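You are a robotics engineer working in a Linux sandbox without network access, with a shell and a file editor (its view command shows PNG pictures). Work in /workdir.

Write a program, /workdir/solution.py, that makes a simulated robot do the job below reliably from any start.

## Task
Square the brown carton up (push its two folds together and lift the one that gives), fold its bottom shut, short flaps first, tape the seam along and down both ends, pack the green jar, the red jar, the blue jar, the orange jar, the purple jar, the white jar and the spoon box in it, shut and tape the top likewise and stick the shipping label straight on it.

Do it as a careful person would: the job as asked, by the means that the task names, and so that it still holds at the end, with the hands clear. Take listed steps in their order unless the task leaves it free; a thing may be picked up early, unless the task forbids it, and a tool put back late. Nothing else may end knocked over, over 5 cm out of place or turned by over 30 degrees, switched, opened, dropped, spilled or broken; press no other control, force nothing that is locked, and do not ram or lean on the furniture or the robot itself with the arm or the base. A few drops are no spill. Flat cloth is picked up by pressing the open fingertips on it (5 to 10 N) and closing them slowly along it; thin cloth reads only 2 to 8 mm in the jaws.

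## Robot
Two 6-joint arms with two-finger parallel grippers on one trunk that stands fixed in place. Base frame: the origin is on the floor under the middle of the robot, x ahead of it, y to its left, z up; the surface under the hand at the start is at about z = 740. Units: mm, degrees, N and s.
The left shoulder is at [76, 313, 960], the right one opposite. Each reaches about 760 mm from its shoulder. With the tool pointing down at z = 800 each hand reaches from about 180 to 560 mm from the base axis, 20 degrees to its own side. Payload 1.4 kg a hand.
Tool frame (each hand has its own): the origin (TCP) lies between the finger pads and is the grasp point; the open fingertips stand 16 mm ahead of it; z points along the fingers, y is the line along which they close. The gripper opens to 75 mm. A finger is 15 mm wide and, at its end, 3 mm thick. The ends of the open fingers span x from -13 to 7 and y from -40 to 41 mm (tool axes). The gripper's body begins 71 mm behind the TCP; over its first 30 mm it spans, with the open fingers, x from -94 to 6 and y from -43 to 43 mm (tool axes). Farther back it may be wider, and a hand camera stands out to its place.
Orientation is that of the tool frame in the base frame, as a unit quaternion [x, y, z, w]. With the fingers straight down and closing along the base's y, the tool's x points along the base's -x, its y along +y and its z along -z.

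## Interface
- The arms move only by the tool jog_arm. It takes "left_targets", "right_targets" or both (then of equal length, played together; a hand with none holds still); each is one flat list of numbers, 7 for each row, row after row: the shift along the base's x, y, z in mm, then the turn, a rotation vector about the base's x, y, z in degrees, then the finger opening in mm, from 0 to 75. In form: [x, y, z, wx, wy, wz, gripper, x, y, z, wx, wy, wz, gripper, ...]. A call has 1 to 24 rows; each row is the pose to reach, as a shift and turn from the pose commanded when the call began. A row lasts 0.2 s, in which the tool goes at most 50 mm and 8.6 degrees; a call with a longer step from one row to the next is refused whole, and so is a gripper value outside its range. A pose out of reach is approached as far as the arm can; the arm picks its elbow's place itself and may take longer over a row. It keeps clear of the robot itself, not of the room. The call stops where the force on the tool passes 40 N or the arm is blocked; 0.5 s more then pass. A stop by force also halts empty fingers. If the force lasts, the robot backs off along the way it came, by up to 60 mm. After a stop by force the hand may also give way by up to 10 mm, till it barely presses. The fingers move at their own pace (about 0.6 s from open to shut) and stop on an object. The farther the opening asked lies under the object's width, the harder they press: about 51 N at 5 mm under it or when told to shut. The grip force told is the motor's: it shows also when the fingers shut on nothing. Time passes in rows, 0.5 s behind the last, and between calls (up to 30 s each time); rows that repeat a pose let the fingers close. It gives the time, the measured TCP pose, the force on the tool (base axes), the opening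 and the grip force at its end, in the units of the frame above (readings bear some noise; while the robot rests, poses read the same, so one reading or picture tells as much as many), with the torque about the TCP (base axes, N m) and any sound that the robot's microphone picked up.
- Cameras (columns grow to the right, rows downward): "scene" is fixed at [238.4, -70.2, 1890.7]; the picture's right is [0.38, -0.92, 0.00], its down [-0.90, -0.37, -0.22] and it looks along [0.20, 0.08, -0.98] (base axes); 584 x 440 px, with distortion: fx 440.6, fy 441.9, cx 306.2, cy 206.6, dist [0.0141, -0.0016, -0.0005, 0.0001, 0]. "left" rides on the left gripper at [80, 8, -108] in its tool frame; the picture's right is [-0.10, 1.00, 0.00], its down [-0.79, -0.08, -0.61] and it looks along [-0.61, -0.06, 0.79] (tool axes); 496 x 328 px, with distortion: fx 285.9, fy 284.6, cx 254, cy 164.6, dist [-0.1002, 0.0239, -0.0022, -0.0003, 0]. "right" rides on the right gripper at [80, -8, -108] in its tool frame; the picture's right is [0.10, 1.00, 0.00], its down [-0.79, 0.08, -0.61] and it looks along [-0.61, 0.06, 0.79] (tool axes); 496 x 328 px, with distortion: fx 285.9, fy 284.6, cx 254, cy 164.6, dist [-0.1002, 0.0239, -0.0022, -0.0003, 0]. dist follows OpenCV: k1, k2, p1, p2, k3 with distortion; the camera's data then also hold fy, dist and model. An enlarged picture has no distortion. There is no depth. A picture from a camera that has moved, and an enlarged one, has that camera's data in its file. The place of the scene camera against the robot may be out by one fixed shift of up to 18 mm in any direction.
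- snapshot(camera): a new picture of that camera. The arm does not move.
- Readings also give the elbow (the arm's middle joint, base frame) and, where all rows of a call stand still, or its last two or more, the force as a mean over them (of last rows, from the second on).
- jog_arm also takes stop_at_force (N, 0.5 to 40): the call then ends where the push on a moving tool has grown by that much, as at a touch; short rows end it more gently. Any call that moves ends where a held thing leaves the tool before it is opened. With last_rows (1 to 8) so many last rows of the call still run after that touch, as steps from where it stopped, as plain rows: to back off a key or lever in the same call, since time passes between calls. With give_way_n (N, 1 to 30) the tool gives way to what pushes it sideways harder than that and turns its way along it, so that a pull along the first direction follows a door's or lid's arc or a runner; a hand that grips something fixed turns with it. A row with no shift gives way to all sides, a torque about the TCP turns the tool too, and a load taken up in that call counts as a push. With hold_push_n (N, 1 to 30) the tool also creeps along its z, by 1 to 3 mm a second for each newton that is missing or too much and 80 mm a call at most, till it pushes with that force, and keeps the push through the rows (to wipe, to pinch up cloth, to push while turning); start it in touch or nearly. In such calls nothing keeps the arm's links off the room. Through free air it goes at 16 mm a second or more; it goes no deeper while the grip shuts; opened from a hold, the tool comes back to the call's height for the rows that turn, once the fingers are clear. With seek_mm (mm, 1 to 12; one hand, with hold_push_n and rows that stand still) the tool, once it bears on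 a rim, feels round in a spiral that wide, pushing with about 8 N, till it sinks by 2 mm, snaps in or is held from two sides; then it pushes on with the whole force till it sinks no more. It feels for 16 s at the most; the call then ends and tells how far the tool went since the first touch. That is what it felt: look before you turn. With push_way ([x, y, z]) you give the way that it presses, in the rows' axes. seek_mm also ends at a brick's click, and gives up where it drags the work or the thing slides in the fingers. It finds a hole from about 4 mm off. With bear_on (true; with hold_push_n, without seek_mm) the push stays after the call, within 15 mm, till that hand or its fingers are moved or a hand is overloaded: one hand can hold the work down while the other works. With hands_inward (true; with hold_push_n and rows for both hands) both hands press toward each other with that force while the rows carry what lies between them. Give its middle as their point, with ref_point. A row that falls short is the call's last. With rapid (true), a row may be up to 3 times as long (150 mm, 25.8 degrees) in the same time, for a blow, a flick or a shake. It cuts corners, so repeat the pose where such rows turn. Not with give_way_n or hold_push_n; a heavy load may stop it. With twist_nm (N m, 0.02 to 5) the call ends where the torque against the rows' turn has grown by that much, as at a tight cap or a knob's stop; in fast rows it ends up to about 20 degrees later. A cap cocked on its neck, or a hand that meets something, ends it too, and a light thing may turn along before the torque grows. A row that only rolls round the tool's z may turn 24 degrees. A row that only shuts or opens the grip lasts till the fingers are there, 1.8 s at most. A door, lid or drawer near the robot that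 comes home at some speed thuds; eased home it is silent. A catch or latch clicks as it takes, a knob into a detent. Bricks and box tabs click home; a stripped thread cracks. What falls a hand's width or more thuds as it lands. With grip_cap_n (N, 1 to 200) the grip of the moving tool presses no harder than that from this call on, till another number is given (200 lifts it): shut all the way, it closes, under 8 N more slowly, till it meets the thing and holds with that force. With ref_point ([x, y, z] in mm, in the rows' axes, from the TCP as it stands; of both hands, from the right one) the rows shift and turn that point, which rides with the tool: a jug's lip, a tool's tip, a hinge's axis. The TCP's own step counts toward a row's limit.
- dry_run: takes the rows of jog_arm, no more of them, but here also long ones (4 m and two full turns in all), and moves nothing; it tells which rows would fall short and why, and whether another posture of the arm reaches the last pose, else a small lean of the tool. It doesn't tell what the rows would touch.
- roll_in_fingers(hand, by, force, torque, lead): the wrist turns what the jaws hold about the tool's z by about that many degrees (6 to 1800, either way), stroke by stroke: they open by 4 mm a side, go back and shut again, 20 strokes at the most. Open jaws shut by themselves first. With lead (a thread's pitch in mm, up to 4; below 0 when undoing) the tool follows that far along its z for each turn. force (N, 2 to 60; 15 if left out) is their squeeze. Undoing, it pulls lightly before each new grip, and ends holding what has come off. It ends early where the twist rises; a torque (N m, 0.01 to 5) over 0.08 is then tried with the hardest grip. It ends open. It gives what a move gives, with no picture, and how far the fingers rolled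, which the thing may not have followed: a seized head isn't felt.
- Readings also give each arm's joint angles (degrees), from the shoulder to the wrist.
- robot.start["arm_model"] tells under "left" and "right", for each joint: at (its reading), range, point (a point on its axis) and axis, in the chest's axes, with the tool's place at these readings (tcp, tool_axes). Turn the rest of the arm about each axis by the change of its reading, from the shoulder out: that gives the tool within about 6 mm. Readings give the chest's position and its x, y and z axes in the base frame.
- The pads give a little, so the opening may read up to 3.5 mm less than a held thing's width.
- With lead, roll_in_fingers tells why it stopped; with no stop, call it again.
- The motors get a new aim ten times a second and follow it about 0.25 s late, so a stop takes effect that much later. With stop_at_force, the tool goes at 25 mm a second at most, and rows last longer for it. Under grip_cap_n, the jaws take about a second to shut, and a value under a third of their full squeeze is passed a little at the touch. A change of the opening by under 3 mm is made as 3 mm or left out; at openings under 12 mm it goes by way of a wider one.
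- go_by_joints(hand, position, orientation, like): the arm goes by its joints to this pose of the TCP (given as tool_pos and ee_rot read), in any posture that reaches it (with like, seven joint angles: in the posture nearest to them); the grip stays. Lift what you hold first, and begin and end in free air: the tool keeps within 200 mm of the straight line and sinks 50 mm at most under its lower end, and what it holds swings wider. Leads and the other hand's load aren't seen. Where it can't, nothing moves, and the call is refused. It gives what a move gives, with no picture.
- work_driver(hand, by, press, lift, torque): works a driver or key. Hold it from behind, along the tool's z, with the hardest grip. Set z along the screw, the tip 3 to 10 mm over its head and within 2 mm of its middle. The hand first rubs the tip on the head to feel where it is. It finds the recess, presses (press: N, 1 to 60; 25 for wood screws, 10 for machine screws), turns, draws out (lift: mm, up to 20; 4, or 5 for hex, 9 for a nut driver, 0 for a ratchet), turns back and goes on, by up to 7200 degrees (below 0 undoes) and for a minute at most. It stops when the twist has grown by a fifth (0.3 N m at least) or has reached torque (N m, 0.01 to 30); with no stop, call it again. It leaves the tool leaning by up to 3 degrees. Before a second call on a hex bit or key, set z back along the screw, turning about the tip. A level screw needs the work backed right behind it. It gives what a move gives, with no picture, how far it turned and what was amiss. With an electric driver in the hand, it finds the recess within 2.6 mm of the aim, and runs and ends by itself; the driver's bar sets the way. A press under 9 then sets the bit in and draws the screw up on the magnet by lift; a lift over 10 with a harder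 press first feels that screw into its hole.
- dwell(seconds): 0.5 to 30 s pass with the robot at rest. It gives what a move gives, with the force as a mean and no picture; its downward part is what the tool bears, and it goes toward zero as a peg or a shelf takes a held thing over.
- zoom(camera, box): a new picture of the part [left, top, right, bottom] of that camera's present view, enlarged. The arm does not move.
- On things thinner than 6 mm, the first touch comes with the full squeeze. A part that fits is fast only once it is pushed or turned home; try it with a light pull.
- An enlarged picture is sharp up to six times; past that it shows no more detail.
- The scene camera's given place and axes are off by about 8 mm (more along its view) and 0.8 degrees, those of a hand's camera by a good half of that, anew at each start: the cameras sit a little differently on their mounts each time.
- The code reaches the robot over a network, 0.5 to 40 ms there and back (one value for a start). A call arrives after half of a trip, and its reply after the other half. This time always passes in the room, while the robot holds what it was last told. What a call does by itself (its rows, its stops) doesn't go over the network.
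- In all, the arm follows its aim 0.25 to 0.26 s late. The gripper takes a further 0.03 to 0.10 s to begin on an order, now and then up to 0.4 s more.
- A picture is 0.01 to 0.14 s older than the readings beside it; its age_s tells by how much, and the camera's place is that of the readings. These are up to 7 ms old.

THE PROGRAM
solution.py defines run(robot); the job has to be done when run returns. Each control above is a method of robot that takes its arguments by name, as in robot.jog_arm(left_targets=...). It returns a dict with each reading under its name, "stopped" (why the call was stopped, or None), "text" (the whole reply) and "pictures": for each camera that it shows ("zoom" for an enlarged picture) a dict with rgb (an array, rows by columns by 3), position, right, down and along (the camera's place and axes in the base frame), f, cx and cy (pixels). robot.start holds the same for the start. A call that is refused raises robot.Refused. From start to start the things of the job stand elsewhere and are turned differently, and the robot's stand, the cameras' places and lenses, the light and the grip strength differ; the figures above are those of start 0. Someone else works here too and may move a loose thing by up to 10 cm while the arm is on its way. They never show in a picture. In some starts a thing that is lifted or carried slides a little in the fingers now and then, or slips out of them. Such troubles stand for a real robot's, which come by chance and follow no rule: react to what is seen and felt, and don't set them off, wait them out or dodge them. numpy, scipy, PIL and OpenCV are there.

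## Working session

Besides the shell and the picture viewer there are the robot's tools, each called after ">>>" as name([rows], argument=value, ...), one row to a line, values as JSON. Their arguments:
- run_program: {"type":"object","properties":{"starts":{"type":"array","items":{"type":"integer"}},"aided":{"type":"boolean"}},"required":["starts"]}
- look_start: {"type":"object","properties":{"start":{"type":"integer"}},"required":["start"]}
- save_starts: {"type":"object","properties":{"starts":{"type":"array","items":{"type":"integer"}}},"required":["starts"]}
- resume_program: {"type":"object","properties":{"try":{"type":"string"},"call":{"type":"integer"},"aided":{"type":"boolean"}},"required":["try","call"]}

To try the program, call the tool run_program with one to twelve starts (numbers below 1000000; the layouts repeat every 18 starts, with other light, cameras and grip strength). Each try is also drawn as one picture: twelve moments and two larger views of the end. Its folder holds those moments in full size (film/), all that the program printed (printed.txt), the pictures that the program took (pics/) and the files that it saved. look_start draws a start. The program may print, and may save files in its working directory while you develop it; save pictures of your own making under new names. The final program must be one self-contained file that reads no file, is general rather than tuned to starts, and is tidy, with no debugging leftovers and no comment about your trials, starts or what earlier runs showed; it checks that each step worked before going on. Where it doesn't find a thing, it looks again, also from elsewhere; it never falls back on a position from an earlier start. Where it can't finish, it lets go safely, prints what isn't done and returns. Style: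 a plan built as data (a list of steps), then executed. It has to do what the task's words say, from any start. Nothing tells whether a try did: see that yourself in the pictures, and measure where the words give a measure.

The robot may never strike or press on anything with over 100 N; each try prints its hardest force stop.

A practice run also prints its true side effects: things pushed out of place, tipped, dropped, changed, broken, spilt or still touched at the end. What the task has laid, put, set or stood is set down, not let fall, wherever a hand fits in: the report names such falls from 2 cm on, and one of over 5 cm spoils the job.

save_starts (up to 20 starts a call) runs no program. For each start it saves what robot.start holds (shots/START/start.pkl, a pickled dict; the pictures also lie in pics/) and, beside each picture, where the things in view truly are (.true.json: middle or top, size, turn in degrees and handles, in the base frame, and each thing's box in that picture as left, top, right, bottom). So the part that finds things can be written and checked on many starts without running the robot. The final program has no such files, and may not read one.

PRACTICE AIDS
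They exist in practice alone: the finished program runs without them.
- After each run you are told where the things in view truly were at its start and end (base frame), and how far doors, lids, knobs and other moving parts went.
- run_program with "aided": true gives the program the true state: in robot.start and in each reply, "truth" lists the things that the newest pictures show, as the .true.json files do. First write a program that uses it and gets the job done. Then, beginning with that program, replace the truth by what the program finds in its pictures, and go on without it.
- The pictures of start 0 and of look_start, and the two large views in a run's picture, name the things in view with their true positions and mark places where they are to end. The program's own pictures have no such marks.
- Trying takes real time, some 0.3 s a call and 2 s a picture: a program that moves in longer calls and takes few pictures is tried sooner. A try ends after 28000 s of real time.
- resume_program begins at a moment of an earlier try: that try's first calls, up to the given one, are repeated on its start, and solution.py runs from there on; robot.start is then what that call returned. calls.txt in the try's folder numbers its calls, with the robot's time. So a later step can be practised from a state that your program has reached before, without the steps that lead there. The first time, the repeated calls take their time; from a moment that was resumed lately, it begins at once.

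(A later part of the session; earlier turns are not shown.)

```bash
cd /workdir; cat src/e_sight.py; grep -n "WORK" src/*.py | head
```

```text
# ---------------------------------------------------------------------------------------------
# Seeing with the hand cameras
# ---------------------------------------------------------------------------------------------

GRIPPER_PLATE = np.hstack(choices(x=(-94, 7), y=(-70, 70), z=(-67, -80)))


def camera_pose(picture):
    pose = shift(picture['position'])
    pose[:3, :3] = Rotation.from_matrix(np.transpose([picture[axis] for axis in ('right', 'down', 'along')])).as_matrix()
    return pose


def corners(solid):
    """Points (..., n, 3) whose hull is the solid."""
    around = np.arange(11, 360, 22.5 if solid.rounding else 90).repeat(2)
    outward = vec(cos(around), sin(around), np.resize([1, -1], len(around)))
    rounding = solid.rounding * (X + Y)
    return at(solid.pose[..., None, :, :], np.sign(outward) * (solid.half - rounding) + outward * rounding)


def paint(canvas, pixels, ink):
    cv2.fillConvexPoly(canvas, cv2.convexHull(np.int32(pixels * 16)), ink, shift=4)


def grown(mask, radius):
    return cv2.dilate(mask, cv2.getStructuringElement(cv2.MORPH_ELLIPSE, (2 * radius + 1,) * 2))


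class View:
    """One picture, freed of distortion, and where it was taken from. `clear` is 0 where the robot is in the way."""

    def __init__(self, picture):
        self.pose = self.reading = camera_pose(picture)
        self.focus, self.centre = vec(picture['f'], picture['fy']), vec(picture['cx'], picture['cy'])
        lens = np.vstack([np.c_[np.diag(self.focus), self.centre], Z])
        rgb = np.asarray(picture['rgb'], 'uint8')
        pixels, _ = cv2.initUndistortRectifyMap(lens, np.array(picture['dist'], float), None, lens,
                                                rgb.shape[1::-1], cv2.CV_32FC2)
        self.rgb = cv2.remap(rgb, pixels, None, cv2.INTER_CUBIC, borderMode=cv2.BORDER_REPLICATE)
        self.clear = np.ones(rgb.shape[:2], 'float32')

    def hide(self, hulls, margin):
        self.clear = self.clear * (1 - grown(self.covered(hulls), margin))

    def hide_balls(self, balls, margin):
        balls = balls[at(inv(self.pose), balls[:, :3])[:, 2] > 40]
        self.hide(corners(Solid(shift(balls[:, :3]), balls[:, None, 3:] + 6)), margin)

    def project(self, points):
        """The pixels (column, row) of points; those behind the camera land far outside the picture."""
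        local = (points - place(self.pose)) @ self.pose[:3, :3]
        flat = local[..., :2] / np.maximum(local[..., 2:], np.abs(local[..., :2]).max(-1, keepdims=True) / 20)
        return flat * self.focus + self.centre

    def sample(self, image, points):
        """The values of an image of this view at a grid (rows, columns, 3) of points; 0 out of sight."""
        return cv2.remap(image, self.project(points).astype('float32'), None, cv2.INTER_LINEAR)

    def covered(self, hulls):
        """1 where the picture shows the hull of any of these sets of points."""
        mask = np.zeros(self.rgb.shape[:2], 'uint8')
        for points in hulls:
            if (at(inv(self.pose), points)[:, 2] > 0).any():
                paint(mask, self.project(points), 1)
        return mask

    def tints(self):
        """Each pixel's tint: the logarithms of red to green, green to blue and brightness, less the table's."""
        red, green, blue = np.log(cv2.GaussianBlur(np.float32(self.rgb), (0, 0), 0.7) + 4).transpose(2, 0, 1)
        tints = np.dstack([red - green, green - blue, (red + green + blue) / 12])
        clear = self.clear[::4, ::4]
        pixels, table = tints[::4, ::4][clear == clear.max()], np.zeros(3)
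        for reach in (0.14, 0.1, 0.1):
            apart = norm(pixels[:, :2] - table[:2])
            grey = pixels[apart <= max(reach, apart.min())]
            table = np.median(grey[grey[:, 2] >= np.percentile(grey[:, 2], 85) - 0.12], 0)
        return np.float32(tints - table)

    def edges(self):
        """Each pixel's edge, as a vector at twice the angle of its gradient and of length 1 if plain, and `clear`."""
        down, right = np.gradient(self.tints() * np.float32([1, 1, 4]), axis=(0, 1))
        edges = ((right + 1j * down) ** 2).sum(-1)
        edges = cv2.GaussianBlur(np.float32(np.dstack([edges.real, edges.imag, np.abs(edges)])), (0, 0), 1.2)
        return np.dstack([edges[..., :2] / (edges[..., 2:] + 0.05 ** 2), self.clear])

    def trace(self, edges, lines):
        """For even rows of points (n, ..., k, 3): how well an edge runs along each, and its share of the line in pixels."""
        pixels = self.project(lines)
        step = (pixels[..., 1:2, :] - pixels[..., :1, :]) @ (1, 1j)
        found = self.sample(edges, lines.reshape(len(lines), -1, 3)).reshape(lines.shape)
        return -(found[..., :2] @ (1, 1j) * np.exp(-2j * np.angle(step))).real, np.minimum(np.abs(step), 40) * found[..., 2]


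class HandView(View):
    def __init__(self, arm, picture):
        super().__init__(picture)
        self.hand, self.joints = arm.hand, arm.joints
        finger = FINGER_EDGES * vec(1, 1.3, 1) + arm.width / 2 * Y
        self.hide((at(arm.reading, part) for part in (finger, finger * vec(1, -1, 1), GRIPPER_PLATE)), 11)
        self.pose = self.corrected(arm.errors)

    def corrected(self, errors):
        """The camera's true pose, given the errors of its arm."""
        return (true_pose(self.hand, self.joints, errors) @ inv(forward(self.hand, self.joints))
                @ self.reading @ twist(errors[..., CAMERA]))


def overview(cell):
    """A view from the fixed camera above the table."""
    view = View(cell.call('snapshot', camera='scene')['pictures']['scene'])
    view.pose = cell.scene_error @ view.reading
    for arm in cell.arms.values():
        view.hide_balls(arm.balls(arm.pose), 2)
    return view


def plane_grid(frame, half_x, half_y, step):
    """A grid of points on a frame's x-y plane, laid out as seen from above with x upward."""
    x, y = np.arange(half_x, -half_x - 1e-6, -step), np.arange(half_y, -half_y - 1e-6, -step)
    return at(frame, vec(x[:, None], y, 0))


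def camera_ways(cell, hand, targets, distances):
    """Free tool poses that show one of the targets above the fingertips, and the camera's poses there."""
    c = choices(target=range(len(targets)), distance=distances, azimuth=range(-120, 121, 20),
                slope=(30, 42, 54, 66, 78), roll=range(-90, 91, 30))
    targets = np.asarray(targets, float)[c.target.astype(int)]
    cameras = (shift(targets) @ rot(Z, c.azimuth) @ rot(Y, c.slope - 90) @ shift(0, 0, c.distance)
               @ rot(Z, 90 + c.roll) @ rot(X, 180 - 13))
    poses = cameras @ inv(cell.arms[hand].mount)
    joint, free = cell.room(hand, poses, 75)
    shoulder_loaded = flex(hand, inverse(hand, poses[:, 0]))[:, 1] > PLAY[1] + 0.05
    good = (joint > 6) & (free > 25) & shoulder_loaded
    good[good] = arms_apart(arm_balls(hand, poses[good, 0], 75), cell.arms[OTHER[hand]].balls()) > 30
    return poses[good, 0], cameras[good, 0]


def take_view(cell, hand, pose=None):
    if pose is not None:
        cell.travel(hand, pose, 75)
    cell.call('dwell', seconds=0.5)
    view = HandView(cell.arms[hand], cell.call('snapshot', camera=hand)['pictures'][hand])
    view.hide_balls(cell.arms[OTHER[hand]].balls(), 11)
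    return view


def take_views(cell, hand, poses):
    """Views from all these poses, the nearest first."""
    arm, poses, views = cell.arms[hand], list(poses), []
    while poses:
        poses.sort(key=lambda pose: -np.abs(arm.joints_for(pose) - arm.joints).max())
        views.append(take_view(cell, hand, poses.pop()))
    return views


def in_sight(arm, cameras, points):
    """How well (0 to 1) each of the points lies inside the free part of the picture from each camera pose."""
    inside = cv2.distanceTransform(np.pad(np.uint8(arm.sight.clear), 1), cv2.DIST_L2, 3)
    return arm.sight.sample(np.minimum(inside / 20, 1), at(arm.sight.pose @ inv(cameras)[:, None], points))


def scan(cell, hand, points, count):
    """Views that between them show all the points from high above."""
    poses, cameras = camera_ways(cell, hand, points[::len(points) // 20], (320, 420))
    lines = place(cameras)[:, None] - points
    worth = in_sight(cell.arms[hand], cameras, points) * unit(lines)[..., 2] ** 4 * np.minimum(1, 400 / norm(lines)) ** 2
    picks = []
    for _ in range(count):
        picks.append(np.exp(-3 * (worth + worth[picks].sum(0))).sum(-1).argmin())
    return take_views(cell, hand, poses[picks])


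def sight_room(cell, hand, eyes, target, name):
    """The room round the lines from these eyes to a target, past everything but the named thing."""
    lines = np.pad(target + (eyes - target)[:, None] * np.linspace(0.1, 0.9, 17)[:, None], ((0, 0), (0, 0), (0, 1)))
    return np.minimum(gap(lines, cell.solids('table', name)), gap_between(lines, cell.arms[OTHER[hand]].balls()) / 3)


def look(cell, hand, points, distance, name=None, unlike=()):
    """A steep view of the points, past everything but the named thing, from another side than the views `unlike`."""
    arm, target = cell.arms[hand], (points.min(0) + points.max(0)) / 2
    targets = target + vec(0, 0.25, 0.5)[:, None] * (WORK - 100 * SIDE[hand] * Y - target) * (X + Y)
    for count in (1, 3):
        poses, cameras = camera_ways(cell, hand, targets[:count], distance * vec(1, 1.15, 1.35, 1.6, 1.9))
        if len(poses) > 8:
            break
    expect(len(poses), f'the {hand} camera cannot get there')
    lines = place(cameras) - target
    costs = (2 * norm(lines) / distance - atan2(lines[:, 2], norm(lines[:, :2])) / 30
             - np.minimum(sight_room(cell, hand, place(cameras), target, name), 25) / 8
             - 8 * in_sight(arm, cameras, points).mean(-1) + np.abs(arm.joints_for(poses) - arm.joints).max(-1) / 80)
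    for view in unlike:
        costs += np.maximum(0, 3 - 5 * norm(unit(lines) - unit(place(view.pose) - target)))
    return take_view(cell, hand, poses[costs.argmin()])


src/a_geometry.py:41:WORK = np.array([410, -20, TABLE])
src/e_sight.py:185:    targets = target + vec(0, 0.25, 0.5)[:, None] * (WORK - 100 * SIDE[hand] * Y - target) * (X + Y)
src/g_find.py:357:    return sorted(set(ITEMS) & set(cell.things), key=lambda name: norm(place(cell.poses[name]) - WORK))
src/o_pack.py:72:    away = unit((place(pose) - WORK) * (X + Y))
src/o_pack.py:167:             + np.maximum(0, 330 - norm(place(spots) - WORK)) / 70)
```

```bash
cd /workdir; cat src/n_tape.py src/l_handle.py
```

```text
# ---------------------------------------------------------------------------------------------
# The tape gun. Its frame lies in the middle of the handle, x toward the roller, and z is up
# while it lies on the table.
# ---------------------------------------------------------------------------------------------

GUN_LEVEL, HANDLE_WIDTH = 29, 22
ROLLER = vec(235, -32, 0)
GUN_BALLS = np.array([(x, 0, 0, 17) for x in (-42, -15, 15, 45)]
                     + [(128.7 + 34 * cos(a), 28.3 + 34 * sin(a), z, 21) for a in range(0, 360, 45) for z in (-9, 9)]
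                     + [(x, y, z, 10) for x, y in ((80, -15), (150, -22), (195, -25), (222, -15), (235, -32))
                        for z in (-19, 17)])


def gun_solids(gun):
    return [block(gun, (-58, -11, -GUN_LEVEL), (75, 11, 18)), drum(gun @ shift(128.7, 28.3, -GUN_LEVEL), 54, 60),
            block(gun, (150, -45, -GUN_LEVEL), (248, 10, 26))]


def gun_grasp(turned, lean, reach=30):
    """The tool's pose on the handle; `turned` puts the hand's camera on the roller's side."""
    return shift(reach, 0, -19) @ rot(Y, -np.asarray(lean)) @ rot(Z, 180 * turned) @ DOWN @ shift(0, 0, -TIP)


TAPE_GRASP, TURN_GRASP = gun_grasp(1, 20), gun_grasp(0, 0)


# The stations of a strip up one end, along the seam and down the other end: the roller's way along
# the seam and its height over the lid, the handle's elevation, and the push along and upward.
# At the corners the push turns later than the way, or the roller would be caught under them.
TAPE_WAY = np.array([
    (-151, -40, 92, 0, 0), (-126, -52, 92, 0, 0), (-126, -52, 92, 7, 0), (-126, -45, 92, 7, 2.5),
    (-126, -15, 90, 6.5, 2.5), (-126, -5, 90, 5, 2.5), (-120, 8, 90, 4.5, 2), (-104, 13, 90, 2.5, 0),
    (-98, 12.5, 90, 2, -7), (-55, 12.5, 90, 1.5, -7.5), (-5, 12.5, 88, 1.5, -7.5), (30, 12.5, 72, 1.5, -7.5),
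    (65, 12.5, 54, 1.5, -7.5), (98, 12.5, 46, 1.5, -7), (106, 12.5, 45, 2, -5), (124, 4, 43, 2, -3.5),
    (128, -10, 41, 0, -2.5), (126, -12, 40, -7, -2), (126, -52, 40, -7, -2), (134, -52, 66, -4, 0),
    (161, -42, 66, 0, 0), (165, 20, 66, 0, 0)])
STUCK, CLIMBED, TACKED, CROSSED, ROUNDED, DOWN_END, CUT = 2, 7, 10, 12, 16, 18, 19
ON_FIRST_END = -117


def tape_way(seam):
    """The gun's poses and pushes at the stations; `seam` lies on the shut flaps, x the way of travel."""
    way, up, raised, ahead, upward = TAPE_WAY.T
    guns = seam @ shift(way, 0, up) @ rot(Y, 180 - raised) @ rot(X, -90) @ shift(-ROLLER)
    return guns, along(seam, vec(ahead, 0, upward))


def gun_lifts(grasps):
    """Ways down onto the handle for these tool poses."""
    return shift(0, 0, vec(70, 40, 20, 0)) @ grasps


def gun_access(cell, gun, grasp):
    """The merit of taking or laying the gun at this pose with this grasp."""
    room = gap(carried(gun, GUN_BALLS), cell.solids('table', GUN))
    joint, free = cell.room('right', gun_lifts(gun @ grasp)[None], 50, without=[GUN])
    return float(merit(joint[0], min(free[0], 2 * room)))


def parking_spots(cell):
    """Where the gun can be laid so that the hand can take it both ways round, the best first."""
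    c = choices(turn=range(30, 100, 10), x=range(-90, 91, 30), y=range(-120, 61, 20))
    spots = cell.gun_home @ shift(c.x, c.y, 0) @ rot(Z, c.turn)
    room = gap(carried(spots[:, 0], GUN_BALLS), cell.solids('table', GUN))
    overhang = np.maximum(0, 50 - cell.inside_table(at(spots[:, 0], (128.7, 28.3, 0))))
    cost = 1 - np.clip(room / 30, 0, 1) + overhang / 20 + (np.hypot(c.x, c.y + 120) / 500 + c.turn / 400).ravel()
    ways = np.concatenate([gun_lifts(spots @ grasp) for grasp in (TURN_GRASP, TAPE_GRASP)], 1)
    return [spots[option.number, 0]
            for option in cell.options('right', ways, 50, np.where(room > 8, cost, np.inf), without=[GUN])]


def take_gun(cell, grasp):
    gun = cell.poses[GUN]
    cell.travel('right', gun_lifts(gun @ grasp)[0], 50)
    found = gun_search(cell)([take_view(cell, 'right')], gun, 0)
    print('gun check', found.sure, I(place(found.pose) - place(gun)))  #dbg
    expect(found.sure and norm(place(found.pose - gun)) < 10, 'the tape gun is no longer where it was')
    pick_up(cell, 'right', Load(GUN, gun_lifts(gun @ grasp), 50, grasp, HANDLE_WIDTH, 4.6, vec(120, 12, 0), GUN_BALLS))


def lay_gun(cell, gun):
    way = gun_lifts(gun @ cell.arms['right'].load.grasp)
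    cell.travel('right', way[0])
    put_down(cell, 'right', way, 50, way[:1])


def park_gun(cell, suits=lambda pose: 0):
    """Turns the gun on the table; of the best spots it takes the one that `suits` most."""
    spots = parking_spots(cell)[:30]
    spot = best(*((suits(spot) - number / 100, spot) for number, spot in enumerate(spots)))
    print('park', len(spots), I(place(spot)), I(heading(spot)))  #dbg
    take_gun(cell, TURN_GRASP)
    lay_gun(cell, spot)
    find_gun(cell)


def lid(box):
    """The frame in the middle of the shut upper flaps, x along the seam toward the left hand."""
    return box @ rot(Z, 90 * sides_by_hand(box, SHORT_FLAPS)['left']) @ shift(0, 0, LONG_WALL / 2 + CARD)


def lid_solid(seam):
    return block(seam, (-LONG / 2 - CARD, -SHORT / 2 - CARD, -LONG_WALL), (LONG / 2 + CARD, SHORT / 2 + CARD, 0))


# Fingertips coming down on the lid: their heights and, where each takes one of the long flaps,
# their opening and the force that the flaps need.
DESCENT, SPREAD, FLAP_SPRINGS = vec(75, 38, 25, 12, 0), vec(66, 66, 54, 46, 42), vec(0, 0, 4, 8, 11)


def press_options(cell, hand, seam, spots, opening, others, count=1):
    """The best ways for fingertips to come down on one of these spots of the lid, clear of the other arm's balls."""
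    shut = not np.any(opening)
    c = choices(spot=range(len(spots)), spin=range(0, 360, 30 if shut else 180), lean=range(-60, 61, 15),
                tilt=range(-60, 61, 20) if shut else (0,))
    x, y = np.array(spots, float)[c.spot.astype(int)].transpose(2, 0, 1)
    poses = seam @ shift(x, y, DESCENT) @ rot(X, c.tilt) @ rot(Y, c.lean) @ rot(Z, c.spin) @ DOWN @ shift(-1, 0, -TIP)
    kept = []
    for option in cell.options(hand, poses, opening, np.hypot(c.lean, c.tilt) / 150, without=['carton'],
                               touched=[lid_solid(seam)]):
        if len(kept) >= count and option.merit < kept[count - 1].merit:
            break
        apart = arms_apart(others[::2, None], arm_balls(hand, option.way[::4], np.max(opening))).min()
        if apart > 8:
            kept.append(option._replace(merit=option.merit - max(0, 0.9 - apart / 35)))
            kept.sort(key=lambda option: -option.merit)
    return kept[:count]


def bear_down(cell, hand, option, force, springs=(0, 0, 0, 0, 0)):
    """From the start of a way, comes down on the lid, which resists with the forces `springs`, and stays there."""
    aims = [Aim(pose, opening, -spring * Z) for pose, opening, spring in zip(option.way, option.opening, springs)]
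    cell.move(speed=10, **{hand: [*aims, Aim(None, None, -0.8 * force * Z)]})
    cell.press(hand, -Z, force, most=8)
    cell.st('borne', [hand])  #dbg
    expect(norm(at(cell.arms[hand].pose - option.way[-1], TIP * Z)) < 32, f'the {hand} hand slid off the lid')


def let_up(cell, hand, sideways=0 * Z):
    pose = cell.arms[hand].aim
    cell.move(speed=12, **{hand: [Aim(None), Aim(shift(0, 0, 12) @ pose), Aim(shift(sideways + 60 * Z) @ pose)]})


def plan_tape(cell):
    """The merit of taping the box where it stands, and the left hand's two holds."""
    arm, seam = cell.arms['right'], lid(cell.box)
    guns, _ = tape_way(seam)
    poses = guns @ TAPE_GRASP
    balls = np.concatenate([arm_balls('right', poses, HANDLE_WIDTH), carried(guns, GUN_BALLS)], -2)
    joints = arm.joints_for(poses)
    score = merit(joint_room(joints).min(), min(gap(balls, cell.solids('carton', GUN)).min(),
                                                arm.trunk_room(joints).min()))
    if np.isfinite(score):
        first = press_options(cell, 'left', seam, [(72, 0), (86, 0)], SPREAD, balls[:TACKED + 1])
        second = press_options(cell, 'left', seam, [(x, -55) for x in (-70, -25, 25)], 0, balls[CROSSED:])
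        if first and second:
            return weakest(score, first[0].merit, second[0].merit), (first[0], second[0])
    return -np.inf, None


def tape(cell):
    """Runs a strip over the seam with the gun in the right hand, feeling for the box's two ends.

    The left hand holds the flaps shut till the strip does, then the box, and takes up the roller's push.
    """
    left, right, start = cell.arms['left'], cell.arms['right'], cell.box
    first, second = best(plan_tape(cell))
    ahead = along(lid(start), X)
    print('tape', [o.merit.round(2) for o in (first, second)])  #dbg

    def roll(station, end, share=0, speed=8, hold=1):
        seam = lid(cell.box)
        guns, pushes = (part[station + 1:end + 1] for part in tape_way(seam))
        ways = {'right': [Aim(gun @ TAPE_GRASP, None, push) for gun, push in zip(guns, pushes)]}
        if share:
            ways['left'] = [Aim(None, None, left.force * Z - share * (push @ ahead) * ahead) for push in pushes]
        cell.move(speed=speed, hold=hold, **ways)
        tape_rep(cell, seam, end, 230 * (end in (TACKED, DOWN_END, CUT)))  #dbg
        return at(inv(seam) @ right.pose, right.contact)

    cell.travel('left', first.way[0], first.opening[0])
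    expect_unmoved(cell)
    bear_down(cell, 'left', first, 21, FLAP_SPRINGS * (cell.upper != SHUT))
    cell.or_else = [cell.supposed()]
    cell.set_box(upper=SHUT)
    cell.travel('right', tape_way(lid(start))[0][0] @ TAPE_GRASP)
    held_rep(cell, 'right', 'at start')  #dbg
    right.contact, cell.sounds = at(inv(TAPE_GRASP), ROLLER), ''
    slid = roll(-1, STUCK, 0.7, speed=10, hold=4)[0] - ON_FIRST_END
    if abs(slid) > 10:
        cell.set_box(shift(slid * ahead) @ cell.box)
        roll(STUCK - 1, STUCK, 0.7, hold=4)
    roll(STUCK, CLIMBED, 0.7, speed=7)
    cell.catch_up('right', Z)
    expect('rip' in cell.sounds, 'the tape did not stick')
    roll(CLIMBED, TACKED, 0.7)
    cell.or_else = []
    let_up(cell, 'left', 40 * ahead)
    cell.go_home('left')
    roll(TACKED, CROSSED, speed=9)
    second = second._replace(way=shift(place(cell.box - start)) @ second.way)
    cell.travel('left', second.way[0], 0)
    bear_down(cell, 'left', second, 16)
    for station in (CROSSED, *[ROUNDED - 3] * 4):
        if roll(station, ROUNDED, 0.6)[2] < -3:
            break
        cell.set_box(shift(14 * ahead) @ cell.box)
    cell.catch_up('right', -Z)
    for station in (ROUNDED, DOWN_END - 1, DOWN_END - 1):
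        depth = -roll(station, DOWN_END, 0.6)[2]
        roll(DOWN_END, CUT, 0.6)
        if 'snap' in cell.sounds:
            break
        cell.set_box(shift(-4 * ahead) @ cell.box)
    roll(CUT, CUT + 1, 0.6)
    let_up(cell, 'left')
    cell.go_home('left')
    roll(CUT + 1, CUT + 2, speed=15)
    right.contact = TIP * Z
    expect('snap' in cell.sounds, 'the tape was not cut')
    expect(depth > 36, 'the tape did not go down the far end')
    cell.taped.add(cell.bottom_up)


def tape_shows(cell):
    """Whether the last views show a strip that lies on both flaps all along the seam."""
    grid, shown = at(lid(cell.box), vec(np.arange(-100, 101, 10)[:, None], vec(-47, -9, 9, 47), 0)), False
    for view in (cell.scene, *cell.views):
        brown, clear = view.sample(view.tints(), grid)[..., :2].sum(-1), view.sample(view.clear, grid) > 0.99
        shown = shown | (brown[:, 1:3] - brown[:, ::3] > 0.25) & clear[:, 1:3] & clear[:, ::3]
    print('tape shows', shown.mean(0) * 100)  #dbg
    return shown.mean(0).min() > 0.7




# ---------------------------------------------------------------------------------------------
# Picking things up and setting them down
# ---------------------------------------------------------------------------------------------

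def holds_on(arm):
    return -6 - arm.load.width / 8 < arm.width - arm.load.width < 6


def pick_up(cell, hand, load):
    """From the start of the load's way, goes down it, grips and comes up again."""
    arm = cell.arms[hand]
    cell.move(speed=15, hold=1, **{hand: map(Aim, load.way[1:])})
    if abs(cell.grip(hand, 0, load.grip) - load.width) > 6:
        cell.grip(hand, load.opening)
        raise Trouble(f'the hand missed the {load.name}')
    arm.load = load
    cell.handled.add(load.name)
    cell.lost.discard(load.name)
    del cell.things[load.name]
    cell.move(speed=14, **{hand: map(Aim, load.way[::-1])})
    held_rep(cell, hand, 'lifted')  #dbg


def put_down(cell, hand, way, opening, way_out):
    """From the start of a way, goes down it till the load stands, which may hang lower than it was taken."""
    arm, load = cell.arms[hand], cell.arms[hand].load
    held_rep(cell, hand, 'carried')  #dbg
    high = (place(way - way[-1])[:, 2] > 30).sum()
    cell.move(speed=18, hold=1, **{hand: map(Aim, way[1:high])})
    cell.move(speed=5, hold=1, stop_at_force=22, **{hand: map(Aim, way[high:])})
    cell.st('down', [hand])  #dbg
    expect(holds_on(arm), f'the {load.name} slipped out of the hand')
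    expect(norm(place(arm.pose - way[-1])) < 20, f'something is in the way of the {load.name}')
    arm.load = NO_LOAD
    cell.grip(hand, opening)
    cell.set_thing(load.name, way[-1] @ inv(load.grasp))
    cell.move(speed=15, grip_cap_n=FULL_GRIP, **{hand: map(Aim, way_out)})


def put_back(cell, hand):
    """Sets the load down where it was taken, or, if it has been lost, notes where to look for it."""
    arm, load = cell.arms[hand], cell.arms[hand].load
    if holds_on(arm):
        cell.travel(hand, load.way[0])
        put_down(cell, hand, load.way, load.opening, load.way[-2::-1])
    else:
        taken, lost = (pose @ inv(load.grasp) for pose in (load.way[-1], arm.pose))
        cell.set_thing(load.name, moved(taken, *place(lost - taken)[:2], wrap(heading(lost) - heading(taken))))
        cell.lost.add(load.name)
        arm.load = NO_LOAD
```

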